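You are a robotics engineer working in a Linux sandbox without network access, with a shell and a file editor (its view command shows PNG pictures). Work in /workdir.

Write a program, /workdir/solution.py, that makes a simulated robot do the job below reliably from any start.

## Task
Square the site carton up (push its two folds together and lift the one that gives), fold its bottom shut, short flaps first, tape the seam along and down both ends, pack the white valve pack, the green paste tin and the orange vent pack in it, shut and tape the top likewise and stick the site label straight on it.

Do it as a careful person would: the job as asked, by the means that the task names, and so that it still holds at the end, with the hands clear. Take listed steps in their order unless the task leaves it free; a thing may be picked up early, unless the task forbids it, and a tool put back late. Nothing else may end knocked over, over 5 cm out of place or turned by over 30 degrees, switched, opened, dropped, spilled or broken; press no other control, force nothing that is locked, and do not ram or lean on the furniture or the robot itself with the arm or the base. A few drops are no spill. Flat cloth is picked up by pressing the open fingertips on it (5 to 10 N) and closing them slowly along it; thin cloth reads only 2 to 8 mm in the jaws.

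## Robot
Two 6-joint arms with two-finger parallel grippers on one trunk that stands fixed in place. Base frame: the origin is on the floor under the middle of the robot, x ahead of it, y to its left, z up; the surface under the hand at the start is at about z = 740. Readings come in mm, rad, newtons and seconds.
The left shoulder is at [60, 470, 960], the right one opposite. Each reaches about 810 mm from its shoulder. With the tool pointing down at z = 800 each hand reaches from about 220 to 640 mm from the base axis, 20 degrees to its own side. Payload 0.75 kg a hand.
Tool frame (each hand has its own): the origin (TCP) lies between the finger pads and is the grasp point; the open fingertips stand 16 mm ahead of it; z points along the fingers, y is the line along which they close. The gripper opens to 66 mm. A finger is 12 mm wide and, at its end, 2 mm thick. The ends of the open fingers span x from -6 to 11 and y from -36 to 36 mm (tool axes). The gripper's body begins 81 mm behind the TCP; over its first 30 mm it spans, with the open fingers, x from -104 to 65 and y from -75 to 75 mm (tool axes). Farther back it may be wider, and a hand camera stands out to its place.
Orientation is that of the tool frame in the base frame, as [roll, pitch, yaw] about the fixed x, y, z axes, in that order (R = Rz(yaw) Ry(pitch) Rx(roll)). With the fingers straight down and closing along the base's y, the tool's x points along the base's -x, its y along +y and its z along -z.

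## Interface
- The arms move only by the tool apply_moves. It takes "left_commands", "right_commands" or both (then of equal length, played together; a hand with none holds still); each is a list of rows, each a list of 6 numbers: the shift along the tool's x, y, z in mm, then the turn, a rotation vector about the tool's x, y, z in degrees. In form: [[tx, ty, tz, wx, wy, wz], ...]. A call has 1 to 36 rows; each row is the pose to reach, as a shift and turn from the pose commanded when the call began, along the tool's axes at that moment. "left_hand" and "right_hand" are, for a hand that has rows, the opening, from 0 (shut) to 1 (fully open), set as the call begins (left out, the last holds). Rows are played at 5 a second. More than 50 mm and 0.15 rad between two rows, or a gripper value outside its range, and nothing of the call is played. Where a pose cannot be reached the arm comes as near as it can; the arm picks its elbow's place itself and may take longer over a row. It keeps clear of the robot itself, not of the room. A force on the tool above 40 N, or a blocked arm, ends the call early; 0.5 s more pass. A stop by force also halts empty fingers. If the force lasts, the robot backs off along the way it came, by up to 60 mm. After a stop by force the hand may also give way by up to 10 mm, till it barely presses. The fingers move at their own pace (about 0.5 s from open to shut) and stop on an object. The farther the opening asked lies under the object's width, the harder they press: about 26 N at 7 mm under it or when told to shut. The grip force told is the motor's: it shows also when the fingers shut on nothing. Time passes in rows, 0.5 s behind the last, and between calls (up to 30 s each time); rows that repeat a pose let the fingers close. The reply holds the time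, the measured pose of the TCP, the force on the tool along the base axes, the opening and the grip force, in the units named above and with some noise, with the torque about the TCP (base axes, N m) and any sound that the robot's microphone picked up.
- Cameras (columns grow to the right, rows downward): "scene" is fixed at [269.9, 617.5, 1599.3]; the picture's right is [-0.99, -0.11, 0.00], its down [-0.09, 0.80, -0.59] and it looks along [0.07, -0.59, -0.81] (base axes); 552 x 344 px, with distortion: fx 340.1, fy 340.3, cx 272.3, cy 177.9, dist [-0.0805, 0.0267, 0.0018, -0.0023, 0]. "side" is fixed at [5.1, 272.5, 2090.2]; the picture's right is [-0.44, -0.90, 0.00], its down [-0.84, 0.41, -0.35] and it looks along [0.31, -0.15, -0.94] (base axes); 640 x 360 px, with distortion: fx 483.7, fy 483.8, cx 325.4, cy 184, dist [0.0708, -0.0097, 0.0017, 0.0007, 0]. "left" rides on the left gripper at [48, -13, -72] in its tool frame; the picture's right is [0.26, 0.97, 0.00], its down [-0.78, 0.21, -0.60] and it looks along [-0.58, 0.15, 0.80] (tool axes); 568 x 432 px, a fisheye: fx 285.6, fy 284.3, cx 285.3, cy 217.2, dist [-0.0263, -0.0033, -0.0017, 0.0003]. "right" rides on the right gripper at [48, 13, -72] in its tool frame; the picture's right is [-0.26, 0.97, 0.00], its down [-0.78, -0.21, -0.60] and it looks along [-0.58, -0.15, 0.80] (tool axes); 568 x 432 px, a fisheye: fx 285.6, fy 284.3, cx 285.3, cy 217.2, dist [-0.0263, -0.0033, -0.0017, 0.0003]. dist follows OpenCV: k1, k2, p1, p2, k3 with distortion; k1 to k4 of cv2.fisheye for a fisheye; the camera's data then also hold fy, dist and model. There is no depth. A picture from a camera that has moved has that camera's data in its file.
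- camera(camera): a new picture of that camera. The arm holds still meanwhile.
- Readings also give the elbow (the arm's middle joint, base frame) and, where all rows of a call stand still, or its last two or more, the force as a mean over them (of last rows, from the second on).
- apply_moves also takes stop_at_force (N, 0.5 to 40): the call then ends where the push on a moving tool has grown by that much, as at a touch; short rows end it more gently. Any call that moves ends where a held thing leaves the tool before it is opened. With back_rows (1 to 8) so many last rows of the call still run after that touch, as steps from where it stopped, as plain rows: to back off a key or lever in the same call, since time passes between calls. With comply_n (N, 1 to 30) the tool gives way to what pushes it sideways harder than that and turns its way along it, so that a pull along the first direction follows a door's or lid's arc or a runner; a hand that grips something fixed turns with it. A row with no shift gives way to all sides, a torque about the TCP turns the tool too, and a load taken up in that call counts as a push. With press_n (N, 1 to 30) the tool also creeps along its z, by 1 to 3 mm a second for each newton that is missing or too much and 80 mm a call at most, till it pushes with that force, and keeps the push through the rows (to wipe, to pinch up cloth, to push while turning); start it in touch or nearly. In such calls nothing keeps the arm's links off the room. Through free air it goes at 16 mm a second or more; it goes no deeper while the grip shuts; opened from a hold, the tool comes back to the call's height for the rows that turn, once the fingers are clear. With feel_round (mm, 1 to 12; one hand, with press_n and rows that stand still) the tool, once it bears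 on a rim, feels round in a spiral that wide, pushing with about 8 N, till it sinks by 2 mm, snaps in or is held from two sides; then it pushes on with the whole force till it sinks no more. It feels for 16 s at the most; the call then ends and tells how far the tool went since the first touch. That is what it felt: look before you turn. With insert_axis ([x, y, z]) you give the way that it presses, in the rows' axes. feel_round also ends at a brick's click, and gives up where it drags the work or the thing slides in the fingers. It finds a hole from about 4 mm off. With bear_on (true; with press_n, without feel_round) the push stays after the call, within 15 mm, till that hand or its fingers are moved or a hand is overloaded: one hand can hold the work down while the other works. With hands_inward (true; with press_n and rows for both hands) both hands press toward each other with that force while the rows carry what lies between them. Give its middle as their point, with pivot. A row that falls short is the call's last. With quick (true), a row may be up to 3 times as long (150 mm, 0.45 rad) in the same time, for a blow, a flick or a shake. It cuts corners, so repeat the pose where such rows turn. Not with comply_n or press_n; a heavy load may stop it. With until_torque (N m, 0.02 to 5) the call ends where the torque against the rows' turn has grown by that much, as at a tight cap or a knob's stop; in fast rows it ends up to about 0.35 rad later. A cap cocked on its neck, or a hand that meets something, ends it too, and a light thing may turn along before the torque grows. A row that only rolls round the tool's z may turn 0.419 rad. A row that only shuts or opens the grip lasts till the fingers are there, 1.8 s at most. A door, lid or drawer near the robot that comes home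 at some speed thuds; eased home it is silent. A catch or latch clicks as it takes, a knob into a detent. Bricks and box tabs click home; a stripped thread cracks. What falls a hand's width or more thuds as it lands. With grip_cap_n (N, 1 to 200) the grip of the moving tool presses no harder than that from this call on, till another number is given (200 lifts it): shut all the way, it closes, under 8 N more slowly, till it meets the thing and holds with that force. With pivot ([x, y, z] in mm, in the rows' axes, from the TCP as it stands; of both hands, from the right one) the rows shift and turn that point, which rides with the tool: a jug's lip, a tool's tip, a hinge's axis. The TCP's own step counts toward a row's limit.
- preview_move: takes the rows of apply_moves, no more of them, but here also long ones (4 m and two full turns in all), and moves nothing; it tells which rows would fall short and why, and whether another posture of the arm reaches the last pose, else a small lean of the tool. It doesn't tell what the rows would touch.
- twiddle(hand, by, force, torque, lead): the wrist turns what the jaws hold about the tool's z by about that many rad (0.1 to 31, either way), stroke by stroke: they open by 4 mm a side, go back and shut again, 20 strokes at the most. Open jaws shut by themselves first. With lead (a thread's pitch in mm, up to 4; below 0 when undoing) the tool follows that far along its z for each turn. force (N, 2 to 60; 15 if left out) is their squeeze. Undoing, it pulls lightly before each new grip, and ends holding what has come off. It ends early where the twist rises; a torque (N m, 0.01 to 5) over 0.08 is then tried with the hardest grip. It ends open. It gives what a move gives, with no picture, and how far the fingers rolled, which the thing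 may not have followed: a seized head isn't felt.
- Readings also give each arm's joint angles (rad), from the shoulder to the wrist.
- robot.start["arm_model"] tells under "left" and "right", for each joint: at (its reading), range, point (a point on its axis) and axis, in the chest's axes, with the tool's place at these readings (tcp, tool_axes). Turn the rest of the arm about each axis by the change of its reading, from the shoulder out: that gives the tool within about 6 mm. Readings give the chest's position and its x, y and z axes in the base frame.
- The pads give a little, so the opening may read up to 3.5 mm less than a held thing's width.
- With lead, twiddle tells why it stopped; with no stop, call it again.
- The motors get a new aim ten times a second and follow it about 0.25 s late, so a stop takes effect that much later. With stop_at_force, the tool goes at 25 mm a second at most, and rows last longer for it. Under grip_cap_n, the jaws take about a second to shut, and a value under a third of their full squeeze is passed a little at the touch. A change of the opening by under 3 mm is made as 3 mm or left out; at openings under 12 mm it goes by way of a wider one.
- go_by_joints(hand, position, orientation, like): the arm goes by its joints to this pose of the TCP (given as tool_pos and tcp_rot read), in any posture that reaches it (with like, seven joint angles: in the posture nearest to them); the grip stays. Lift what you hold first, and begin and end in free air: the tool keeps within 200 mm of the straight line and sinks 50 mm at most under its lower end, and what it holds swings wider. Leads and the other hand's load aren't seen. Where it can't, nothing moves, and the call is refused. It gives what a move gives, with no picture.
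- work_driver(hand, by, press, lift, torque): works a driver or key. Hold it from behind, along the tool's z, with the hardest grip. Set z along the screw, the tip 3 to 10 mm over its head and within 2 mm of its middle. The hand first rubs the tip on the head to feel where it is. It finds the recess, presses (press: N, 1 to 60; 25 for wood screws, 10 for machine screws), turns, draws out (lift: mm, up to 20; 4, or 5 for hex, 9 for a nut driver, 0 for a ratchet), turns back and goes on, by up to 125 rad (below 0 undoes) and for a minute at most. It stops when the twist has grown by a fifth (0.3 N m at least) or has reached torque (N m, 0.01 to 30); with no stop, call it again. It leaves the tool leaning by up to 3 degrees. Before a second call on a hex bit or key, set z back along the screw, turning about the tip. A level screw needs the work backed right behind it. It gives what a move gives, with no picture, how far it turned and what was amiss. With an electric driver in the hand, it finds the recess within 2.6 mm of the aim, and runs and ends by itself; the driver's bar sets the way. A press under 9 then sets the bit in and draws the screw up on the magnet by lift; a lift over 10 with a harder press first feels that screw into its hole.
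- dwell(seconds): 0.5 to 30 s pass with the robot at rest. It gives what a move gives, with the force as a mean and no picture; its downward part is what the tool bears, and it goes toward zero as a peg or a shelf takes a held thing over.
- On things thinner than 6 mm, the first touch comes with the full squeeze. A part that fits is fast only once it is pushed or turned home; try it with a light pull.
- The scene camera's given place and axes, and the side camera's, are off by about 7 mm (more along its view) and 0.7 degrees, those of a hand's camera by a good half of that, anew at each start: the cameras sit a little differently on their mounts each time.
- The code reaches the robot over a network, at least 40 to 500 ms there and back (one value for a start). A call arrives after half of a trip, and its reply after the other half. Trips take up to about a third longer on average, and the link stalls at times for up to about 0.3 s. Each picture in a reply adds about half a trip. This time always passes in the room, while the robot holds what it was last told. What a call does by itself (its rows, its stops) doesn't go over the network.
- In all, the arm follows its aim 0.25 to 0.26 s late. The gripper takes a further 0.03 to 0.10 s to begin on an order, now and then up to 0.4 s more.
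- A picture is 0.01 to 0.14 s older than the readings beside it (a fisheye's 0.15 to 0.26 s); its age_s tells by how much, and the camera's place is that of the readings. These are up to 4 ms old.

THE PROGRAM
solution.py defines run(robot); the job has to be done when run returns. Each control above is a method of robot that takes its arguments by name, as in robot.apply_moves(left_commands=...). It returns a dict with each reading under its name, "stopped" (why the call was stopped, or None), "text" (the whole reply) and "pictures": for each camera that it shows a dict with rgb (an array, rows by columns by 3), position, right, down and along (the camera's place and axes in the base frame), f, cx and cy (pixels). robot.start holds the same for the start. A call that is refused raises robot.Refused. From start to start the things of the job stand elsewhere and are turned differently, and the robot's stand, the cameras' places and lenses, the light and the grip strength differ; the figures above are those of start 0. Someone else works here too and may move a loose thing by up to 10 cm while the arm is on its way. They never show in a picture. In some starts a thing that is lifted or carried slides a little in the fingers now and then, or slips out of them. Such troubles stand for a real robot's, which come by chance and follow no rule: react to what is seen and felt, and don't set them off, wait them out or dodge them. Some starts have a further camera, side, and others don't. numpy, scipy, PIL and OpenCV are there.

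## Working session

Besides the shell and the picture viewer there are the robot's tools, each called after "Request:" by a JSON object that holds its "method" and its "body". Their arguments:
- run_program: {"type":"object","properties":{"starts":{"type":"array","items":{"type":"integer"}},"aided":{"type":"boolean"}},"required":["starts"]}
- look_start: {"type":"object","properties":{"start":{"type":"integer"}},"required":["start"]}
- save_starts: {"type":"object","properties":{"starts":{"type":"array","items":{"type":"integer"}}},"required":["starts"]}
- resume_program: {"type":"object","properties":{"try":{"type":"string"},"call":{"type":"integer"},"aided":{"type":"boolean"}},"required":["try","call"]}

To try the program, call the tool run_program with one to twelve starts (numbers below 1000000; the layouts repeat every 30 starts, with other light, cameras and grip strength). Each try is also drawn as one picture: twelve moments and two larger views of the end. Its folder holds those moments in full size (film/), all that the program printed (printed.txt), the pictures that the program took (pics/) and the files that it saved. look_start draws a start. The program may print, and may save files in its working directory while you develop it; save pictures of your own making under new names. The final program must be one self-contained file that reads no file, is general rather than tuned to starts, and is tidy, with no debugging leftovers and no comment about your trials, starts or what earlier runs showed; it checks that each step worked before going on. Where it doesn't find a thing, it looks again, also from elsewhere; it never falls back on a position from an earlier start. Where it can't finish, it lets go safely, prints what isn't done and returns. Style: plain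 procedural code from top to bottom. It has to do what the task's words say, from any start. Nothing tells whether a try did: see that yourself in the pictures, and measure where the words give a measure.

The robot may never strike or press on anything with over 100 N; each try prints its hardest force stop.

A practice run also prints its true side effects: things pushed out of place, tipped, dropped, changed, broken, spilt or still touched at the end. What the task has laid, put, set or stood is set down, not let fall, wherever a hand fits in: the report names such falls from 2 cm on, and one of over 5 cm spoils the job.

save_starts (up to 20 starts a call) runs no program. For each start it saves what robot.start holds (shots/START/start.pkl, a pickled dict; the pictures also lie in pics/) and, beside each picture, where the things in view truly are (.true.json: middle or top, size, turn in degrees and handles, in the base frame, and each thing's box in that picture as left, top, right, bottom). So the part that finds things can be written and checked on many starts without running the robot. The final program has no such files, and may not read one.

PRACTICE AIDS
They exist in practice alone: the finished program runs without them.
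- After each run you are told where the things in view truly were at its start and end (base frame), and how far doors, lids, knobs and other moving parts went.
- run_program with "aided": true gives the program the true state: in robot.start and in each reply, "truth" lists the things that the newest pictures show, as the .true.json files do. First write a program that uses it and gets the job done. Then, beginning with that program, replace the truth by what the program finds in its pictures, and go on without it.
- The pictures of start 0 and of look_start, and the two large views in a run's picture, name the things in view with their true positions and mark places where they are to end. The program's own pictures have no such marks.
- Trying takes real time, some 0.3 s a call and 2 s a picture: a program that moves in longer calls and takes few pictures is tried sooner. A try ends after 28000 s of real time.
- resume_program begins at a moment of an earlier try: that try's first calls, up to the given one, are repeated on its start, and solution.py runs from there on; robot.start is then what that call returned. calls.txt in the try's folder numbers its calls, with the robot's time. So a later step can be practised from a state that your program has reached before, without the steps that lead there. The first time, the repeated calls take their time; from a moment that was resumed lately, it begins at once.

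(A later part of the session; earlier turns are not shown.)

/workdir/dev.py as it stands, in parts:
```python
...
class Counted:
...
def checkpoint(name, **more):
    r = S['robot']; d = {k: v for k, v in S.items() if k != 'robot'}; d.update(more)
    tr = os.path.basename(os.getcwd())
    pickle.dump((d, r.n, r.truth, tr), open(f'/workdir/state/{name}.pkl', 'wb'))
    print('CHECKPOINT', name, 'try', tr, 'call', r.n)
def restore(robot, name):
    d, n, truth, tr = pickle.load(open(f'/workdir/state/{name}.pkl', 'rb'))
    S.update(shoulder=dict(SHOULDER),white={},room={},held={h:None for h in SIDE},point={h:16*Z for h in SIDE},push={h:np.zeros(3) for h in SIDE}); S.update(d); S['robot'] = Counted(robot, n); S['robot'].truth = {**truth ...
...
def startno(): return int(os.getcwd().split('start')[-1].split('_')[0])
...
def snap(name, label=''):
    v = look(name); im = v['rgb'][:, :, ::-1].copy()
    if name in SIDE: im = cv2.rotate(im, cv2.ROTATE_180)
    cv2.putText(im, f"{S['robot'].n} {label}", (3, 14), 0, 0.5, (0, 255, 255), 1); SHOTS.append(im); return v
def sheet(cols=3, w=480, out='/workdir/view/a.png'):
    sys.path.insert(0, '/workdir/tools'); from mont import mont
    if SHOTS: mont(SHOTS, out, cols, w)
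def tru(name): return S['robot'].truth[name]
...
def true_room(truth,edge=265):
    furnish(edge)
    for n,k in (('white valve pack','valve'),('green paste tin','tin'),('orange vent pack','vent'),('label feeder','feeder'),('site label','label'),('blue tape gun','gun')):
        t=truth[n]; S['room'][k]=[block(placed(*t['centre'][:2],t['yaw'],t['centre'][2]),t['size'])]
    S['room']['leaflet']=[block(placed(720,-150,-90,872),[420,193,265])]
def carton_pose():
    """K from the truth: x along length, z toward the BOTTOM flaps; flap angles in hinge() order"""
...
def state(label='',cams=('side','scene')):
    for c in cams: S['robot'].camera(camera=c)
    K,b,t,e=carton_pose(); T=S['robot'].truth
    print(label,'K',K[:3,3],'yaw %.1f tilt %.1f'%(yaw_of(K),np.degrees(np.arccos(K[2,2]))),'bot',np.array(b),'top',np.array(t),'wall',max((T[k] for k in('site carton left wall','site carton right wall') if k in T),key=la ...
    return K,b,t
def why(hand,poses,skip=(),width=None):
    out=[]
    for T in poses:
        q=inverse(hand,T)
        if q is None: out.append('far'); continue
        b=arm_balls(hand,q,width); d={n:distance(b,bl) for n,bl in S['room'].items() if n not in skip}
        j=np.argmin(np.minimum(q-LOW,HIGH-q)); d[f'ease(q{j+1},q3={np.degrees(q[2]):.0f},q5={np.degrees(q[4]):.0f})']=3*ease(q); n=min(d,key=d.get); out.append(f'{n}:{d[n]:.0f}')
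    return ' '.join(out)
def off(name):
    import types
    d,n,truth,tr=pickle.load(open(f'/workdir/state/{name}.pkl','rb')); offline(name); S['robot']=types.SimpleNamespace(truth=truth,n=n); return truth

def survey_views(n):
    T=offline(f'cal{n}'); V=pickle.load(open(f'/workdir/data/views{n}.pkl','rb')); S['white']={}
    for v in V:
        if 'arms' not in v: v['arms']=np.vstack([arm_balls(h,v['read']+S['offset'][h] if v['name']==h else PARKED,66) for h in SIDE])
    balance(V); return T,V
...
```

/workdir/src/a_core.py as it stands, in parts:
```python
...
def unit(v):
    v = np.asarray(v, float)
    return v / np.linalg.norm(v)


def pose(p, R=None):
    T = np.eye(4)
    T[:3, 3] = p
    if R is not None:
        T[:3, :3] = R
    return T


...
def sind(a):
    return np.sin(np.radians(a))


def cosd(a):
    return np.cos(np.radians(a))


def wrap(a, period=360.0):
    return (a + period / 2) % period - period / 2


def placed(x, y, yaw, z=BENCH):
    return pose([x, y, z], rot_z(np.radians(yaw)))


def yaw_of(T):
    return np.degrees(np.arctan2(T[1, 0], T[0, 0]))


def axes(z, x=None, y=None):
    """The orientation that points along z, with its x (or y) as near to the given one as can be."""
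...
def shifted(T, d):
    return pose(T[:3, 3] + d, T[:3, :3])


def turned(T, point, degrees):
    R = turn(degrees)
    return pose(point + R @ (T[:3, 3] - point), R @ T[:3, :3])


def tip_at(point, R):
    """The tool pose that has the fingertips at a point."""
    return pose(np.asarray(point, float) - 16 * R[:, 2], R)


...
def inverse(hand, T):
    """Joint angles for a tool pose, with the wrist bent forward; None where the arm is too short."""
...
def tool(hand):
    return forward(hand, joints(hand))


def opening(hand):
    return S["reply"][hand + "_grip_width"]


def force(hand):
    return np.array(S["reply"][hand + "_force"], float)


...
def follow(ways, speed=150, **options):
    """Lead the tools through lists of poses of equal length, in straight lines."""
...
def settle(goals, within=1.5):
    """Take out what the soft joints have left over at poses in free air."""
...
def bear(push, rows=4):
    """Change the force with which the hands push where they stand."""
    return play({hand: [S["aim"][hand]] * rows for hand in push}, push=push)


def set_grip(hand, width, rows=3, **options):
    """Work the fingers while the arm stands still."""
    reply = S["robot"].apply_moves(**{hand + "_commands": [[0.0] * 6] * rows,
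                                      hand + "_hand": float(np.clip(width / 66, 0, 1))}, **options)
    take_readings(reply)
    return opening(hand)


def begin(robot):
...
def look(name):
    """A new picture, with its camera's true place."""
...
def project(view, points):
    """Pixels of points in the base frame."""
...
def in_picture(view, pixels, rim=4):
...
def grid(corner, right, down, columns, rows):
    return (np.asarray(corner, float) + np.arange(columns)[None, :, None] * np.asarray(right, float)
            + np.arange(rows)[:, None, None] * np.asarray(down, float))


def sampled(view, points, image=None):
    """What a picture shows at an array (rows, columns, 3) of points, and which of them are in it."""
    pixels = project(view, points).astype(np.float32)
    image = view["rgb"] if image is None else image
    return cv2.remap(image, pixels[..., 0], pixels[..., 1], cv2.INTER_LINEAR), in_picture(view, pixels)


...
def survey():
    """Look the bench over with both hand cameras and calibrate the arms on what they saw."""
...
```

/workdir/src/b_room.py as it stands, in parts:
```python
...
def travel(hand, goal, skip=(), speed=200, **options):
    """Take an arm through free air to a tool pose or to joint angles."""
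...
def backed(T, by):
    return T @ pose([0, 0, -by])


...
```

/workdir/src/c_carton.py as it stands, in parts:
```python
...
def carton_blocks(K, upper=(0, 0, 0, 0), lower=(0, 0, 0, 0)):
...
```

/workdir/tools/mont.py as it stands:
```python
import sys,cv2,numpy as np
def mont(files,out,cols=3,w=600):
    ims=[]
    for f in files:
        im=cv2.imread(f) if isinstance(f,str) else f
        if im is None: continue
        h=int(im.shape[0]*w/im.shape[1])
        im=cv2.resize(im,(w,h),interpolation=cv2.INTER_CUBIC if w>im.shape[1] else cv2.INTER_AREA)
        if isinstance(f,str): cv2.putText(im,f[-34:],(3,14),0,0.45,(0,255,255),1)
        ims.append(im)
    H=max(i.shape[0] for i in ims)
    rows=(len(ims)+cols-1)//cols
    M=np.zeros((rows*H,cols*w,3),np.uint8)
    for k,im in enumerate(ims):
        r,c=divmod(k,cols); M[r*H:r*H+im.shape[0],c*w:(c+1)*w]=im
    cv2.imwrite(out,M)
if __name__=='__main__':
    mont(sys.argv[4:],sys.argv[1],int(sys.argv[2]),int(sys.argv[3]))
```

Request:
{"method": "resume_program", "body": {"try": "007_start4", "call": 48, "aided": true}}

```text
start 4: the program ran to its end; ended at 207 s after 89 calls; force stops 0; side effects: none; picture: runs/050_start4/film.png
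truly, at the start (base frame, mm): site carton middle [415.0, -75.0, 742.0], turned -90.0 degrees; white valve pack middle [558.0, 272.0, 759.0], turned -89.0 degrees; site carton inside top [370.0, -75.0, 818.0], turned -90.0 degrees; green paste tin middle [315.0, 92.0, 758.0], turned 2.0 degrees; orange vent pack middle [402.0, 265.0, 756.0], turned -163.0 degrees; site label middle [530.0, 150.0, 815.0], turned -90.0 degrees; label feeder middle [556.0, 150.0, 777.0], turned -90.0 degrees; site carton left bottom flap middle [330.0, -40.0, 748.0], turned to 0.0 degrees (shut 90.0, open 0.0); site carton front bottom flap middle [326.0, -75.0, 742.0], turned to 0.0 degrees (shut 90.0, open 0.0); site carton back bottom flap middle [326.0, -225.0, 751.0], turned to 0.0 degrees (shut 90.0, open 0.0); site carton left wall middle [415.0, -40.0, 748.0], turned to 2.0 degrees (shut 90.0, open 0.0); site carton right bottom flap middle [330.0, -260.0, 744.0], turned to -0.0 degrees (shut 90.0, open 0.0); site carton back wall middle [415.0, -225.0, 751.0], turned to 178.0 degrees (shut 90.0, open 0.0); site carton right wall middle [415.0, -260.0, 744.0], turned to 2.0 degrees (shut 90.0, open 0.0); site carton left top flap middle [500.0, -40.0, 748.0], turned to 0.0 degrees (shut 90.0, open 0.0); site carton front top flap middle [504.0, -75.0, 742.0], turned to 0.0 degrees (shut 90.0, open 0.0)
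truly, at the end (base frame, mm): site carton middle [442.0, -78.0, 742.0], turned -94.0 degrees; white valve pack middle [558.0, 272.0, 759.0], turned -89.0 degrees; site carton inside top [398.0, -74.0, 818.0], turned -94.0 degrees; green paste tin middle [315.0, 92.0, 758.0], turned 2.0 degrees; orange vent pack middle [402.0, 265.0, 756.0], turned -163.0 degrees; site label middle [530.0, 150.0, 815.0], turned -90.0 degrees; site carton back wall middle [431.0, -227.0, 751.0], turned to 178.0 degrees (shut 90.0, open 0.0); site carton left wall middle [445.0, -43.0, 748.0], turned to 2.0 degrees (shut 90.0, open 0.0); site carton front bottom flap middle [354.0, -71.0, 742.0], turned to 0.0 degrees (shut 90.0, open 0.0); site carton front top flap middle [531.0, -84.0, 742.0], turned to 0.0 degrees (shut 90.0, open 0.0); site carton back bottom flap middle [342.0, -220.0, 751.0], turned to 0.4 degrees (shut 90.0, open 0.0); site carton right wall middle [428.0, -262.0, 744.0], turned to 2.0 degrees (shut 90.0, open 0.0); site carton back top flap middle [520.0, -234.0, 751.0], turned to 0.0 degrees (shut 90.0, open 0.0); site carton left bottom flap middle [360.0, -36.0, 748.0], turned to 0.0 degrees (shut 90.0, open 0.0); site carton left top flap middle [530.0, -49.0, 748.0], turned to 0.0 degrees (shut 90.0, open 0.0); site carton right top flap middle [513.0, -269.0, 744.0], turned to 0.0 degrees (shut 90.0, open 0.0)
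truly, parts that move: site carton left bottom flap turns from 90 (shut) to 0 (open) degrees: 0 at the start, 0 to 0 on the way, 0 at the end; site carton front bottom flap turns from 90 (shut) to 0 (open) degrees: 0 at the start, 0 to 0 on the way, 0 at the end; site carton back bottom flap turns from 90 (shut) to 0 (open) degrees: 0 at the start, 0 to 0.5 on the way, 0.4 at the end; site carton left wall turns from 90 (shut) to 0 (open) degrees: 2 at the start, 2 to 2 on the way, 2 at the end; site carton right bottom flap turns from 90 (shut) to 0 (open) degrees: -0 at the start, -0 to -0 on the way, -0 at the end; site carton back wall turns from 90 (shut) to 0 (open) degrees: 178 at the start, 178 to 178 on the way, 178 at the end; site carton right wall turns from 90 (shut) to 0 (open) degrees: 2 at the start, 2 to 2 on the way, 2 at the end; site carton left top flap turns from 90 (shut) to 0 (open) degrees: 0 at the start, 0 to 0 on the way, 0 at the end
start [415.0, -75.0, 742.0] -90.0 0 tool [ 346.1 -530.8 1094.2] 167.9 [-6.1  0.6 -4.5]
pressed 75 0 8 [415.0, -75.0, 742.0] -90.0 0 tool [ 415.3 -148.4  768.1] -179.7 [-4.  -3.2 16.4]
 y-30 [411.0, -95.0, 742.0] -90.0 0 tool [ 410.4 -170.4  768.5] -178.8 [6.6 8.5 5.5]
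 x-20 [401.0, -105.0, 742.0] -90.0 0 tool [ 399.4 -180.4  768.3] -179.5 [8.6 6.7 4.8]
 turn -12 [397.0, -105.0, 742.0] -92.0 0 tool [ 395.6 -180.3  768.4] 168.3 [5.4 3.3 8.4]
 back [422.0, -83.0, 742.0] -92.0 0 tool [ 415.2 -155.1  767.9] 178.9 [ -9.4 -10.8  19. ]
start [424.0, -80.0, 742.0] -92.0 0 tool [ 414.4 -151.2  791.8] -180.0 [ 1.7  0.9 -4.3]
pressed 185 0 8 [424.0, -80.0, 746.0] -92.0 2 tool [ 417.4 -265.6  766.4] 178.0 [ 0.6 -1.1 14.8]
 y-30 [423.0, -100.0, 746.0] -92.0 2 tool [ 414.5 -288.8  766.4] 178.7 [6.9 6.7 1.1]
 x-20 [420.0, -107.0, 746.0] -96.0 2 tool [ 400.  -295.5  766.5] 177.1 [9.1 3.  0.1]
 turn -12 [420.0, -106.0, 746.0] -95.0 2 tool [ 395.  -294.6  766.7] 166.8 [3.5 1.1 0.9]
 back [438.0, -83.0, 746.0] -96.0 2 tool [ 418.3 -270.3  766.5] 178.4 [-8.2 -7.5 12.5]
start [440.0, -80.0, 742.0] -96.0 0 tool [ 416.8 -264.9  794.4] 177.7 [-0.5  0.1 -5.5]
pressed 185 -88 8 [441.0, -79.0, 746.0] -96.0 2 tool [ 331.8 -255.   766.3] 174.2 [-6.  -6.6 18.2]
 y-30 [422.0, -90.0, 746.0] -89.0 2 tool [ 331.6 -280.4  766.5] 174.5 [6.  6.8 0.6]
 x-20 [414.0, -99.0, 746.0] -91.0 2 tool [ 315.  -285.3  766.6] 173.2 [7.3 3.7 1. ]
 turn -12 [415.0, -99.0, 746.0] -92.0 2 tool [ 309.7 -283.1  766.5] 163.4 [-0.7  0.1  6.1]
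 back [435.0, -75.0, 746.0] -92.0 2 tool [ 333.4 -258.3  766.3] 174.2 [-7.6 -9.6 18.7]
start [437.0, -73.0, 742.0] -93.0 0 tool [ 331.9 -255.5  794.3] 173.7 [-0.7 -1.3 -5.9]
pressed 75 0 4 [437.0, -73.0, 742.0] -93.0 0 tool [ 433.2 -146.8  768.1] 176.9 [ 2.4  1.4 12.1]
 y-30 [434.0, -93.0, 742.0] -93.0 0 tool [ 429.6 -168.3  768.5] 177.6 [7.6 8.4 2. ]
 x-20 [424.0, -102.0, 742.0] -93.0 0 tool [ 417.6 -177.4  768.4] 177.0 [9.5 5.6 2.8]
 turn -12 [421.0, -102.0, 742.0] -94.0 0 tool [ 415.3 -176.6  768.6] 165.2 [ 3.   1.9 -1.4]
 back [442.0, -79.0, 742.0] -94.0 0 tool [ 434.4 -150.4  767.8] 176.5 [ -9.5 -10.   10.4]
```

```bash
cd /workdir
cat > solution.py <<'E'
import sys; sys.path.insert(0,'/workdir')
from dev import *
def run(robot):
    restore(robot,'cal4'); L,R='left','right'; true_room(S['robot'].truth,240)
    def C(l=''):
        S['robot'].camera(camera='scene'); S['robot'].camera(camera='side'); t=tru('site carton'); F=placed(*t['centre'][:2],t['yaw'])@pose(75*X); print(l,F[:2,3],t['yaw'],t['tilt'],*[at(inv(F)@tool(h),16*Z) for h in SIDE]); return F
    F=C('start')
    def P(F,tilt):
        d=unit(np.r_[F[:2,3]-[60,470],0]) if not hasattr(P,'d') else P.d
        P.d=d
        return {L:tip_at(at(F,[-120,0,9+5*sind(tilt)]),axes(d*sind(tilt)-Z*cosd(tilt),x=-d)),R:tip_at(at(F,[100,0,11]),axes(-Z,x=-unit([1,1,0])))}
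    for tilt in (30,45):
        p=P(F,tilt); print([why(h,[p[h]]) for h in p])
        for h in p: travel(h,shifted(p[h],25*Z),grip={h:66})
        follow({h:[p[h]] for h in p},30,push={h:0*Z for h in p}); D={h:-5*Z for h in p}; bear(D); C(f'pressed {tilt}')
        for a in (12,25,10,0):
            follow({h:[turned(p[h],F[:3,3],a*Z)] for h in p},40,push=D); C(f' turn {a}')
        bear({R:0*Z}); follow({R:[shifted(p[R],30*Z)]},60)
        follow({L:[shifted(p[L],-30*X)]},40,push={L:-5*Z}); C(' L alone -30 x')
        bear({L:0*Z}); follow({L:[shifted(p[L],30*Z)]},60); F=C('free')
E
```

```text
(no output)
```

Request:
{"method": "resume_program", "body": {"try": "007_start4", "call": 48, "aided": true}}

```text
start 4: the program crashed; ended at 156 s after 37 calls; force stops 0; side effects: site carton back is still touched; site carton left is still touched; picture: runs/051_start4/film.png
truly, at the start (base frame, mm): site carton middle [415.0, -75.0, 742.0], turned -90.0 degrees; white valve pack middle [558.0, 272.0, 759.0], turned -89.0 degrees; site carton inside top [370.0, -75.0, 818.0], turned -90.0 degrees; green paste tin middle [315.0, 92.0, 758.0], turned 2.0 degrees; orange vent pack middle [402.0, 265.0, 756.0], turned -163.0 degrees; site label middle [530.0, 150.0, 815.0], turned -90.0 degrees; label feeder middle [556.0, 150.0, 777.0], turned -90.0 degrees; site carton left bottom flap middle [330.0, -40.0, 748.0], turned to 0.0 degrees (shut 90.0, open 0.0); site carton front bottom flap middle [326.0, -75.0, 742.0], turned to 0.0 degrees (shut 90.0, open 0.0); site carton back bottom flap middle [326.0, -225.0, 751.0], turned to 0.0 degrees (shut 90.0, open 0.0); site carton left wall middle [415.0, -40.0, 748.0], turned to 2.0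 degrees (shut 90.0, open 0.0); site carton right bottom flap middle [330.0, -260.0, 744.0], turned to -0.0 degrees (shut 90.0, open 0.0); site carton back wall middle [415.0, -225.0, 751.0], turned to 178.0 degrees (shut 90.0, open 0.0); site carton right wall middle [415.0, -260.0, 744.0], turned to 2.0 degrees (shut 90.0, open 0.0); site carton left top flap middle [500.0, -40.0, 748.0], turned to 0.0 degrees (shut 90.0, open 0.0); site carton front top flap middle [504.0, -75.0, 742.0], turned to 0.0 degrees (shut 90.0, open 0.0)
truly, at the end (base frame, mm): site carton middle [401.0, -69.0, 742.0], turned -81.0 degrees; white valve pack middle [558.0, 272.0, 759.0], turned -89.0 degrees; site carton inside top [357.0, -76.0, 818.0], turned -81.0 degrees; green paste tin middle [315.0, 92.0, 758.0], turned 2.0 degrees; orange vent pack middle [402.0, 265.0, 756.0], turned -163.0 degrees; site label middle [530.0, 150.0, 815.0], turned -90.0 degrees; site carton back wall middle [425.0, -217.0, 751.0], turned to 178.0 degrees (shut 90.0, open 0.0); site carton right wall middle [431.0, -252.0, 744.0], turned to 2.0 degrees (shut 90.0, open 0.0); site carton left wall middle [395.0, -34.0, 748.0], turned to 2.0 degrees (shut 90.0, open 0.0); site carton left top flap middle [479.0, -21.0, 748.0], turned to 0.0 degrees (shut 90.0, open 0.0); site carton left bottom flap middle [312.0, -48.0, 748.0], turned to 0.0 degrees (shut 90.0, open 0.0); site carton right bottom flap middle [347.0, -266.0, 744.0], turned to -0.0 degrees (shut 90.0, open 0.0); site carton back top flap middle [513.0, -203.0, 751.0], turned to 0.0 degrees (shut 90.0, open 0.0); site carton back bottom flap middle [338.0, -231.0, 751.0], turned to 0.0 degrees (shut 90.0, open 0.0); site carton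 front top flap middle [489.0, -55.0, 742.0], turned to 0.0 degrees (shut 90.0, open 0.0); site carton front bottom flap middle [313.0, -84.0, 742.0], turned to 0.0 degrees (shut 90.0, open 0.0)
truly, parts that move: site carton left bottom flap turns from 90 (shut) to 0 (open) degrees: 0 at the start, 0 to 0 on the way, 0 at the end; site carton front bottom flap turns from 90 (shut) to 0 (open) degrees: 0 at the start, 0 to 0 on the way, 0 at the end; site carton back bottom flap turns from 90 (shut) to 0 (open) degrees: 0 at the start, 0 to 0 on the way, 0 at the end; site carton left wall turns from 90 (shut) to 0 (open) degrees: 2 at the start, 2 to 2 on the way, 2 at the end; site carton right bottom flap turns from 90 (shut) to 0 (open) degrees: -0 at the start, -0 to -0 on the way, -0 at the end; site carton back wall turns from 90 (shut) to 0 (open) degrees: 178 at the start, 178 to 178 on the way, 178 at the end; site carton right wall turns from 90 (shut) to 0 (open) degrees: 2 at the start, 2 to 2 on the way, 2 at the end; site carton left top flap turns from 90 (shut) to 0 (open) degrees: 0 at the start, 0 to 0 on the way, 0 at the end
start [ 415. -150.] -90.0 0 [-681.7  -58.3  342.6] [380.7 -68.3 338.2]
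['bench:10', 'bench:12']
pressed 30 [ 416. -150.] -90.0 0 [-118.1   -1.4   14.4] [98.9  0.3 12. ]
 turn 12 [ 417.3 -149.6] -79.0 0 [-120.1   -0.8   14.2] [99.1 -1.2 12.2]
 turn 25 [ 417.5 -152.5] -66.0 0 [-121.7   -1.6   14.1] [96.9  0.4 12.1]
 turn 10 [ 418.1 -149.8] -76.0 0 [-117.8   -0.1   14.5] [98.6 -8.5 12.1]
 turn 0 [ 420.4 -151.3] -82.0 0 [-114.5    1.1   14.1] [ 99.  -15.7  12.1]
 L alone -30 x [ 413.7 -142.1] -81.0 0 [-116.5   -0.8   14.2] [105.7 -15.5  40.2]
free [ 411.7 -142.1] -81.0 0 [-111.2   18.2   35.8] [106.  -13.4  40.2]
['tin:-6', 'bench:12']
pressed 45 [ 412.7 -143.1] -81.0 0 [-118.5    1.3   15.8] [98.6 -1.5 11.8]
Traceback (most recent call last):
  File "solution.py", line 17, in run
    follow({h:[turned(p[h],F[:3,3],a*Z)] for h in p},40,push=D); C(f' turn {a}')
    ~~~~~~^^^^^^^^^^^^^^^^^^^^^^^^^^^^^^^^^^^^^^^^^^^^^^^^^^^^^
  File "/workdir/src/a_core.py", line 304, in follow
    paths[hand] = solved(hand, way[:1] + [between(a, b, (i + 1) / parts)
                  ~~~~~~^^^^^^^^^^^^^^^^^^^^^^^^^^^^^^^^^^^^^^^^^^^^^^^^
  File "/workdir/src/a_core.py", line 294, in solved
    raise Trouble(f"the {hand} arm cannot reach along its way")
dev.Trouble: the left arm cannot reach along its way
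```

```bash
cd /workdir
cat > /tmp/m.py <<'E'
import sys; sys.path.insert(0,'/workdir'); sys.path.insert(0,'/workdir/tools')
from dev import *
from mont import mont
ims=[]
for n in (4,21):
    T,V=survey_views(n); c=np.array(T['label feeder']['centre']); print(T['label feeder'],T['site label'])
    vs=sorted([v for v in V[:14] if in_picture(v,project(v,c),60)],key=lambda v:np.linalg.norm(v['place'][:3,3]-c))[:4]
    for v in vs:
        e=v['place'][:3,3]; R=axes(c-e,y=-Z); P=grid(c-120*R[:,0]-100*R[:,1],.7*R[:,0],.7*R[:,1],340,280); im=sampled(v,P)[0][:,:,::-1].copy(); cv2.putText(im,str((e-c).round()),(3,14),0,.45,(0,255,255)); ims.append(im)
mont(ims,'/workdir/view/a.png',4,340)
E
python /tmp/m.py 2>&1 | grep -v -i warn
```

```text
{'name': 'label feeder', 'centre': [556.0, 150.0, 777.0], 'size': [120.0, 118.0, 75.0], 'yaw': -90.0, 'tilt': 0, 'foot_top_z': [740.0, 815.0], 'call': 32} {'name': 'site label', 'centre': [530.0, 150.0, 815.0], 'size': [76.0, 114.0, 0.0], 'yaw': -90.0, 'tilt': 0, 'foot_top_z': [814.0, 816.0], 'call': 48}
{'name': 'label feeder', 'centre': [508.0, 16.0, 777.0], 'size': [120.0, 118.0, 75.0], 'yaw': -89.0, 'tilt': 0, 'foot_top_z': [740.0, 815.0], 'call': 38} {'name': 'site label', 'centre': [482.0, 15.0, 815.0], 'size': [76.0, 114.0, 0.0], 'yaw': -89.0, 'tilt': 0, 'foot_top_z': [814.0, 816.0], 'call': 46}
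```

View /workdir/view/a.png

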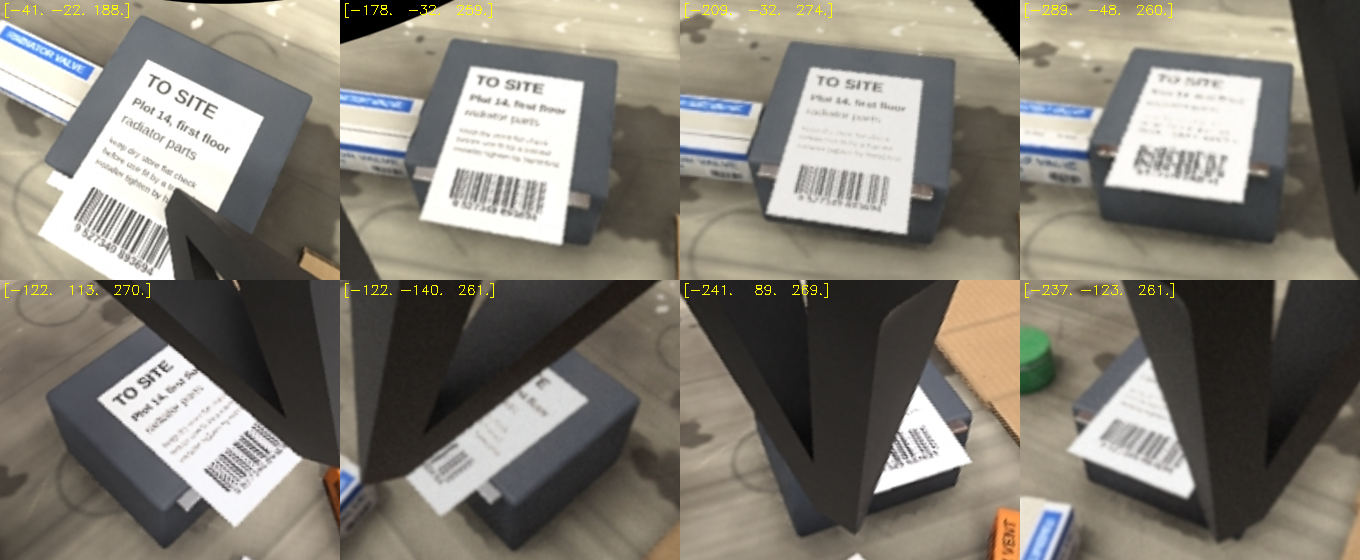

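```bash
cd /workdir && cat > plan10.py <<'E'
from dev import *
def label_grip(tilt,sg,depth=14):
    """in the label frame (x toward its far end, z up)"""
    return tip_at([-57+depth,0,0],axes([cosd(tilt),0,-sind(tilt)],y=sg*Z))
if __name__=='__main__':
    T=off('tt4'); true_room(T,240); K,b,t,e=carton_pose(); print(K[:3,3],yaw_of(K),b,t); S['room']['carton']=carton_blocks(K,b,t)
    Lb=placed(530,150,0,815)
    for tilt in (5,15,25):
        for sg in(1,-1):
            g=label_grip(tilt,sg); W=K@pose([0,33,HEIGHT/2+4])@label_grip(25,sg)
            print(tilt,sg,why('left',[backed(Lb@g,40),Lb@g],['label'],20),'|',why('left',[W],[],0),np.degrees(inverse('left',Lb@g)).round())
E
python plan10.py
```

```text
[ 400.9 -124.5  866.2] -17.787208647022744 [90.0, 90.3, 90.0, 90.2] [0.3, -1.9, 12.0, -0.1]
5 1 tin:-11 bench:9 | carton:3 [  56.   49.  108. -120.   73.   70.]
5 -1 tin:-11 bench:9 | carton:3 [  56.   49.  108. -120.   73. -110.]
15 1 tin:3 feeder:14 | carton:3 [  56.   43.  109. -115.   61.   64.]
15 -1 tin:3 feeder:14 | carton:3 [  56.   43.  109. -115.   61. -116.]
25 1 tin:30 feeder:12 | carton:3 [  54.   38.  109. -107.   50.   55.]
25 -1 tin:30 feeder:12 | carton:3 [  54.   38.  109. -107.   50. -125.]
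```

```bash
cd /workdir && cat > solution.py <<'E'
import sys; sys.path.insert(0,'/workdir')
from plan10 import *
def run(robot):
    restore(robot,'tt4'); L,R='left','right'; true_room(S['robot'].truth,240)
    K,b,t=state('start'); S['room']['carton']=carton_blocks(K,b,t)
    def rep(l,cam=L):
        snap(cam,l); t=tru('site label'); print(l,{k:v for k,v in t.items() if k not in('name','box')},'tip',at(tool(L),16*Z),'w',opening(L),force(L))
    travel(R,PARKED)
    Lb=placed(530,150,0,815); g=label_grip(22,-1,15); P=Lb@g
    travel(L,shifted(P,-45*X),grip={L:24}); settle({L:shifted(P,-45*X)}); rep('before')
    follow({L:[P]},30); settle({L:P},1); rep('in'); set_grip(L,0,5); rep('shut'); checkpoint('lb4')
    follow({L:[shifted(P,[-40,0,6])]},20); rep('pull 40')
    follow({L:[shifted(P,[-110,0,15])]},30); rep('pull 110'); snap('scene')
    follow({L:[shifted(P,[-110,0,120])]},60); del S['room']['label']
    W=lambda h,tl=22: K@pose([0,33,HEIGHT/2+h])@label_grip(tl,-1,15)
    travel(L,W(60)); settle({L:W(60)}); rep('above'); snap('scene'); checkpoint('lc4')
    sheet(4,400)
E
```

```text
(no output)
```

Request:
{"method": "resume_program", "body": {"try": "038_start4", "call": 368, "aided": true}}

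```text
start 4: the program ran to its end; ended at 693 s after 29 calls; force stops 0; side effects: site label is still touched; picture: runs/052_start4/film.png
truly, at the start (base frame, mm): site carton middle [415.0, -75.0, 742.0], turned -90.0 degrees; white valve pack middle [558.0, 272.0, 759.0], turned -89.0 degrees; site carton inside top [370.0, -75.0, 818.0], turned -90.0 degrees; green paste tin middle [315.0, 92.0, 758.0], turned 2.0 degrees; orange vent pack middle [402.0, 265.0, 756.0], turned -163.0 degrees; site label middle [530.0, 150.0, 815.0], turned -90.0 degrees; label feeder middle [556.0, 150.0, 777.0], turned -90.0 degrees; site carton left bottom flap middle [330.0, -40.0, 748.0], turned to 0.0 degrees (shut 90.0, open 0.0); site carton front bottom flap middle [326.0, -75.0, 742.0], turned to 0.0 degrees (shut 90.0, open 0.0); site carton back bottom flap middle [326.0, -225.0, 751.0], turned to 0.0 degrees (shut 90.0, open 0.0); site carton left wall middle [415.0, -40.0, 748.0], turned to 2.0 degrees (shut 90.0, open 0.0); site carton right bottom flap middle [330.0, -260.0, 744.0], turned to -0.0 degrees (shut 90.0, open 0.0); site carton back wall middle [415.0, -225.0, 751.0], turned to 178.0 degrees (shut 90.0, open 0.0); site carton right wall middle [415.0, -260.0, 744.0], turned to 2.0 degrees (shut 90.0, open 0.0); site carton left top flap middle [500.0, -40.0, 748.0], turned to 0.0 degrees (shut 90.0, open 0.0); site carton front top flap middle [504.0, -75.0, 742.0], turned to 0.0 degrees (shut 90.0, open 0.0)
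truly, at the end (base frame, mm): site carton middle [375.0, -205.0, 866.0], turned -20.0 degrees; white valve pack middle [558.0, 272.0, 759.0], turned -89.0 degrees; site carton inside top [401.0, -133.0, 911.0], turned -20.0 degrees; green paste tin middle [315.0, 125.0, 758.0], turned 9.0 degrees; orange vent pack middle [402.0, 265.0, 756.0], turned -163.0 degrees; site label middle [407.0, -84.0, 952.0], turned -106.0 degrees; site carton left bottom flap middle [331.0, -108.0, 913.0], turned to 90.0 degrees (shut 90.0, open 0.0); site carton back bottom flap middle [413.0, -96.0, 917.0], turned to 90.3 degrees (shut 90.0, open 0.0); site carton front bottom flap middle [388.0, -170.0, 917.0], turned to 90.2 degrees (shut 90.0, open 0.0); site carton back wall middle [425.0, -60.0, 866.0], turned to 89.6 degrees (shut 90.0, open 0.0); site carton left wall middle [295.0, -95.0, 866.0], turned to 90.4 degrees (shut 90.0, open 0.0); site carton right bottom flap middle [469.0, -158.0, 913.0], turned to 90.0 degrees (shut 90.0, open 0.0); site carton right wall middle [506.0, -170.0, 866.0], turned to 90.4 degrees (shut 90.0, open 0.0); site carton back top flap middle [426.0, -59.0, 778.0], turned to -2.0 degrees (shut 90.0, open 0.0); site carton front top flap middle [375.0, -205.0, 778.0], turned to 0.1 degrees (shut 90.0, open 0.0); site carton right top flap middle [505.0, -170.0, 782.0], turned to 0.3 degrees (shut 90.0, open 0.0)
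truly, parts that move: site carton left bottom flap turns from 90 (shut) to 0 (open) degrees: 0 at the start, 0 to 90 on the way, 90 at the end; site carton front bottom flap turns from 90 (shut) to 0 (open) degrees: 0 at the start, 0 to 90.2 on the way, 90.2 at the end; site carton back bottom flap turns from 90 (shut) to 0 (open) degrees: 0 at the start, 0 to 90.3 on the way, 90.3 at the end; site carton left wall turns from 90 (shut) to 0 (open) degrees: 2 at the start, 2 to 90.4 on the way, 90.4 at the end; site carton right bottom flap turns from 90 (shut) to 0 (open) degrees: -0 at the start, -0 to 90 on the way, 90 at the end; site carton back wall turns from 90 (shut) to 0 (open) degrees: 178 at the start, 89.6 to 178 on the way, 89.6 at the end; site carton right wall turns from 90 (shut) to 0 (open) degrees: 2 at the start, 2 to 90.4 on the way, 90.4 at the end; site carton left top flap turns from 90 (shut) to 0 (open) degrees: 0 at the start, 0 to 0 on the way, 0 at the end
start K [ 400.9 -124.5  866.2] yaw -17.8 tilt 0.3 bot [90.  90.3 90.  90.2] top [ 0.3 -1.9 12.  -0.1] wall 90.4 err 1 
before {'centre': [530.0, 151.0, 815.0], 'size': [76.0, 114.0, 0.0], 'yaw': -91.0, 'tilt': 0, 'foot_top_z': [814.0, 816.0], 'call': 375} tip [442.8 148.7 815.9] w 23.7 [-3.3  4.4  2.8]
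in {'centre': [530.0, 151.0, 815.0], 'size': [76.0, 114.0, 0.0], 'yaw': -91.0, 'tilt': 0, 'foot_top_z': [814.0, 816.0], 'call': 381} tip [487.5 149.1 816.1] w 23.7 [ 3.5 -6.6 -6.3]
shut {'centre': [531.0, 151.0, 822.0], 'size': [76.0, 114.0, 0.0], 'yaw': -91.0, 'tilt': 0, 'foot_top_z': [815.0, 829.0], 'call': 384} tip [489.1 149.8 824. ] w 0.0 [ 0.4 -2.7 -0.1]
CHECKPOINT lb4 try 052_start4 call 384
pull 40 {'centre': [491.0, 154.0, 818.0], 'size': [76.0, 114.0, 0.0], 'yaw': -90.0, 'tilt': 9, 'foot_top_z': [810.0, 826.0], 'call': 387} tip [448.9 152.6 820.5] w 0.0 [ 3.9 -5.8 -6.9]
pull 110 {'centre': [414.0, 149.0, 805.0], 'size': [76.0, 114.0, 0.0], 'yaw': -90.0, 'tilt': 36, 'foot_top_z': [774.0, 836.0], 'call': 390} tip [378.9 149.  830.3] w 0.0 [ 3.  -5.2 -7.3]
above {'centre': [407.0, -84.0, 952.0], 'size': [76.0, 114.0, 0.0], 'yaw': -106.0, 'tilt': 36, 'foot_top_z': [921.0, 983.0], 'call': 396} tip [370.3 -80.2 978.7] w 0.4 [-1.3  9.3  0.9]
CHECKPOINT lc4 try 052_start4 call 397
```

View /workdir/view/a.png

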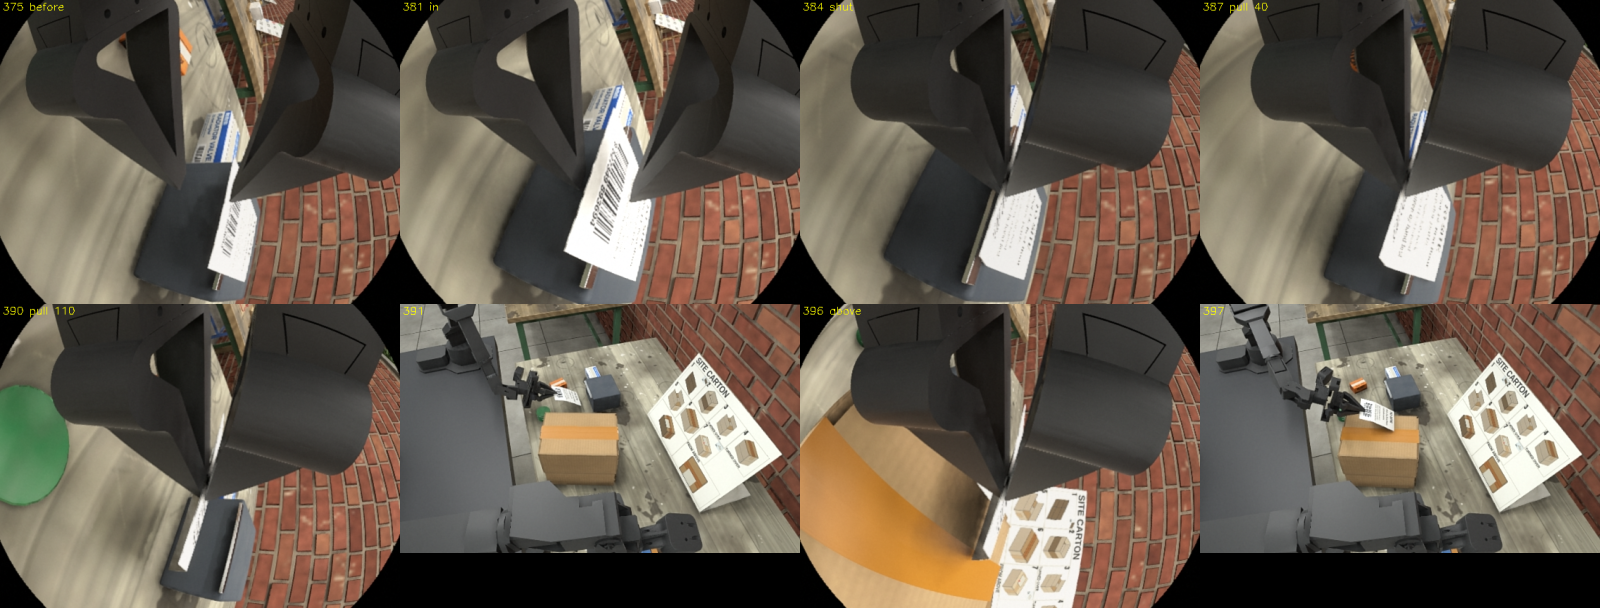

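```bash
cd /workdir && cat > solution.py <<'E'
import sys; sys.path.insert(0,'/workdir')
from plan10 import *
def run(robot):
    restore(robot,'lc4'); L,R='left','right'
    K,b,t=state('start'); S['room']['carton']=carton_blocks(K,b,t)
    def rep(l,cam='scene',pic=True):
        snap(cam,l) if pic else S['robot'].camera(camera=cam)
        t=tru('site label'); print(l,at(inv(K),t['centre']),'yaw',wrap(t['yaw']+90-yaw_of(K)),'tilt',t['tilt'],t['foot_top_z'],[k for k in t if k not in('name','box','centre','size','yaw','tilt','foot_top_z','call')],'tip',at(inv(K)@tool(L),16*Z),'w',opening(L))
    rep('start',pic=False)
    P0=tool(L); x0=at(inv(K)@P0,16*Z)[0]
    W=lambda x,h,tl=22: K@pose([x+42,33,HEIGHT/2+h])@label_grip(tl,-1,15)
    for dx,h in((0,50),(-8,35),(-14,18),(-16,6)):
        follow({L:[W(x0+dx,h)]},25); rep(f'h{h}',pic=h==6)
    c=at(inv(K),tru('site label')['centre'])
    Q=lambda x,h,y=0:K@tip_at([c[0]+x,c[1]+y,HEIGHT/2+h],axes([0,0.2,-1],x=-Y))
    print(why(R,[Q(25,30),Q(25,0)],width=0))
    travel(R,Q(25,30),grip={R:0}); follow({R:[Q(25,1)]},30,push={R:0*Z}); bear({R:-6*Z}); rep('pressed',R)
    set_grip(L,7); rep('opened',L); follow({L:[W(x0-16-30,6)]},20); rep('out 30',L); follow({L:[W(x0-16-60,30)]},40); rep('out 60'); checkpoint('ld4')
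    follow({R:[Q(-50,1)]},30,push={R:-6*Z}); rep('wiped',R); bear({R:0*Z}); follow({R:[Q(-50,70)]},50); rep('up',R); rep('end')
    sheet(4,400)
E
```

```text
(no output)
```

Request:
{"method": "resume_program", "body": {"try": "052_start4", "call": 397, "aided": true}}

```text
start 4: the program ran to its end; ended at 732 s after 32 calls; force stops 0; side effects: none; picture: runs/053_start4/film.png
truly, at the start (base frame, mm): site carton middle [415.0, -75.0, 742.0], turned -90.0 degrees; white valve pack middle [558.0, 272.0, 759.0], turned -89.0 degrees; site carton inside top [370.0, -75.0, 818.0], turned -90.0 degrees; green paste tin middle [315.0, 92.0, 758.0], turned 2.0 degrees; orange vent pack middle [402.0, 265.0, 756.0], turned -163.0 degrees; site label middle [530.0, 150.0, 815.0], turned -90.0 degrees; label feeder middle [556.0, 150.0, 777.0], turned -90.0 degrees; site carton left bottom flap middle [330.0, -40.0, 748.0], turned to 0.0 degrees (shut 90.0, open 0.0); site carton front bottom flap middle [326.0, -75.0, 742.0], turned to 0.0 degrees (shut 90.0, open 0.0); site carton back bottom flap middle [326.0, -225.0, 751.0], turned to 0.0 degrees (shut 90.0, open 0.0); site carton left wall middle [415.0, -40.0, 748.0], turned to 2.0 degrees (shut 90.0, open 0.0); site carton right bottom flap middle [330.0, -260.0, 744.0], turned to -0.0 degrees (shut 90.0, open 0.0); site carton back wall middle [415.0, -225.0, 751.0], turned to 178.0 degrees (shut 90.0, open 0.0); site carton right wall middle [415.0, -260.0, 744.0], turned to 2.0 degrees (shut 90.0, open 0.0); site carton left top flap middle [500.0, -40.0, 748.0], turned to 0.0 degrees (shut 90.0, open 0.0); site carton front top flap middle [504.0, -75.0, 742.0], turned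 to 0.0 degrees (shut 90.0, open 0.0)
truly, at the end (base frame, mm): site carton middle [313.0, -187.0, 866.0], turned -18.0 degrees; white valve pack middle [558.0, 272.0, 759.0], turned -89.0 degrees; site carton inside top [337.0, -114.0, 911.0], turned -18.0 degrees; green paste tin middle [315.0, 125.0, 758.0], turned 9.0 degrees; orange vent pack middle [402.0, 265.0, 756.0], turned -163.0 degrees; site label middle [332.0, -70.0, 920.0], turned -106.0 degrees; site carton left bottom flap middle [266.0, -91.0, 913.0], turned to 90.0 degrees (shut 90.0, open 0.0); site carton back bottom flap middle [348.0, -77.0, 917.0], turned to 90.3 degrees (shut 90.0, open 0.0); site carton left wall middle [230.0, -79.0, 866.0], turned to 90.4 degrees (shut 90.0, open 0.0); site carton front bottom flap middle [325.0, -151.0, 917.0], turned to 90.2 degrees (shut 90.0, open 0.0); site carton back wall middle [359.0, -40.0, 866.0], turned to 89.6 degrees (shut 90.0, open 0.0); site carton right bottom flap middle [406.0, -137.0, 913.0], turned to 90.0 degrees (shut 90.0, open 0.0); site carton left top flap middle [237.0, -82.0, 782.0], turned to 12.0 degrees (shut 90.0, open 0.0); site carton right wall middle [443.0, -148.0, 866.0], turned to 90.4 degrees (shut 90.0, open 0.0); site carton back top flap middle [360.0, -38.0, 778.0], turned to -3.8 degrees (shut 90.0, open 0.0); site carton front top flap middle [313.0, -186.0, 778.0], turned to 1.2 degrees (shut 90.0, open 0.0)
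truly, parts that move: site carton left bottom flap turns from 90 (shut) to 0 (open) degrees: 0 at the start, 0 to 90 on the way, 90 at the end; site carton front bottom flap turns from 90 (shut) to 0 (open) degrees: 0 at the start, 0 to 90.2 on the way, 90.2 at the end; site carton back bottom flap turns from 90 (shut) to 0 (open) degrees: 0 at the start, 0 to 90.3 on the way, 90.3 at the end; site carton left wall turns from 90 (shut) to 0 (open) degrees: 2 at the start, 2 to 90.4 on the way, 90.4 at the end; site carton right bottom flap turns from 90 (shut) to 0 (open) degrees: -0 at the start, -0 to 90 on the way, 90 at the end; site carton back wall turns from 90 (shut) to 0 (open) degrees: 178 at the start, 89.6 to 178 on the way, 89.6 at the end; site carton right wall turns from 90 (shut) to 0 (open) degrees: 2 at the start, 2 to 90.4 on the way, 90.4 at the end; site carton left top flap turns from 90 (shut) to 0 (open) degrees: 0 at the start, 0 to 12 on the way, 12 at the end
start K [ 400.1 -132.8  866.4] yaw -19.5 tilt 0.1 bot [90.  90.3 90.  90.2] top [ 0.3 -2.  12.   0.1] wall 90.4 err 1 
start [-9.8 48.4 85.5] yaw 3.544387632990862 tilt 36 [921.0, 983.0] [] tip [-45.6  39.7 112.3] w 0.4
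h50 [-7.1 40.8 80.5] yaw 1.544387632990862 tilt 33 [919.0, 975.0] [] tip [-45.   33.2 105. ] w 0.0
h35 [-10.2  40.8  70.5] yaw 1.544387632990862 tilt 20 [919.0, 956.0] [] tip [-52.7  33.1  85.9] w 0.0
h18 [-16.2  39.7  63.6] yaw 1.544387632990862 tilt 9 [919.0, 941.0] [] tip [-60.1  32.5  71.1] w 0.0
h6 [-17.5  40.3  59.6] yaw 1.544387632990862 tilt 0 [919.0, 933.0] [] tip [-61.4  32.6  63. ] w 0.0
carton:30 carton:0
pressed [-17.5  40.3  59.6] yaw 1.544387632990862 tilt 0 [918.0, 933.0] [] tip [-61.2  32.6  62.8] w 0.0
opened [-17.9  41.2  57.6] yaw 1.544387632990862 tilt 0 [918.0, 930.0] [] tip [-61.1  33.2  63.1] w 6.3
out 30 [-18.8  40.9  53.6] yaw 1.544387632990862 tilt 0 [918.0, 921.0] [] tip [-86.2  38.3  59.8] w 5.5
out 60 [-18.8  40.9  53.6] yaw 1.544387632990862 tilt 0 [918.0, 921.0] [] tip [-126.8   29.    74.1] w 6.3
CHECKPOINT ld4 try 053_start4 call 421
wiped [-84.2  36.8  53.6] yaw 3.544387632990862 tilt 0 [918.0, 921.0] [] tip [-126.8   29.1   74.2] w 6.3
up [-85.1  36.5  53.6] yaw 3.544387632990862 tilt 0 [918.0, 921.0] [] tip [-126.9   29.1   74.2] w 6.3
end [-85.1  36.5  53.6] yaw 3.544387632990862 tilt 0 [918.0, 921.0] [] tip [-126.9   29.1   74.2] w 6.3
```

View /workdir/view/a.png

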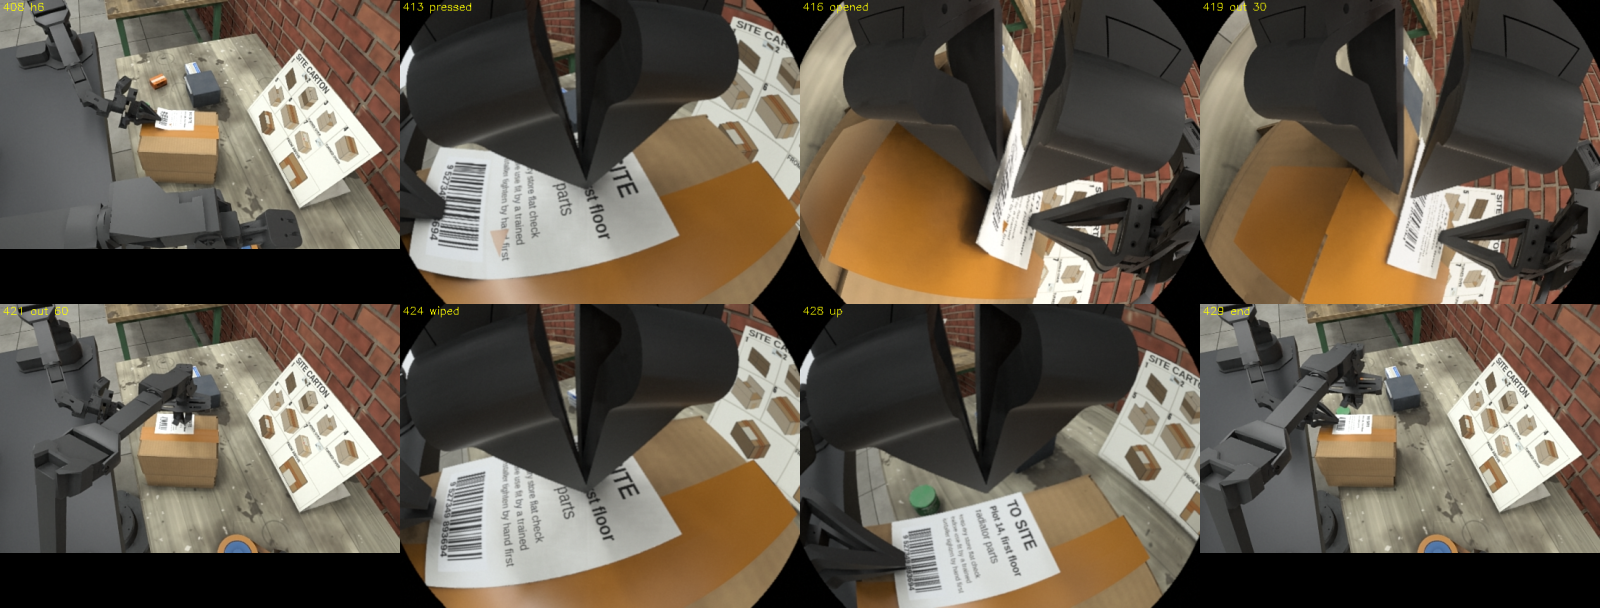

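```bash
cd /workdir
cat > solution.py <<'E'
import sys; sys.path.insert(0,'/workdir')
from dev import *
def run(robot):
    robot=Counted(robot); begin(robot); n=startno()
    views=survey(); views+=[look(c) for c in robot.start['pictures'] if c not in SIDE]
    checkpoint(f'cal{n}'); pickle.dump(views,open(f'/workdir/data/views{n}.pkl','wb')); print(S['fit'][:3])
E
df -h /workdir | tail -1
```

```text
/dev/vda        252G  2.7G   79G   4% /
```

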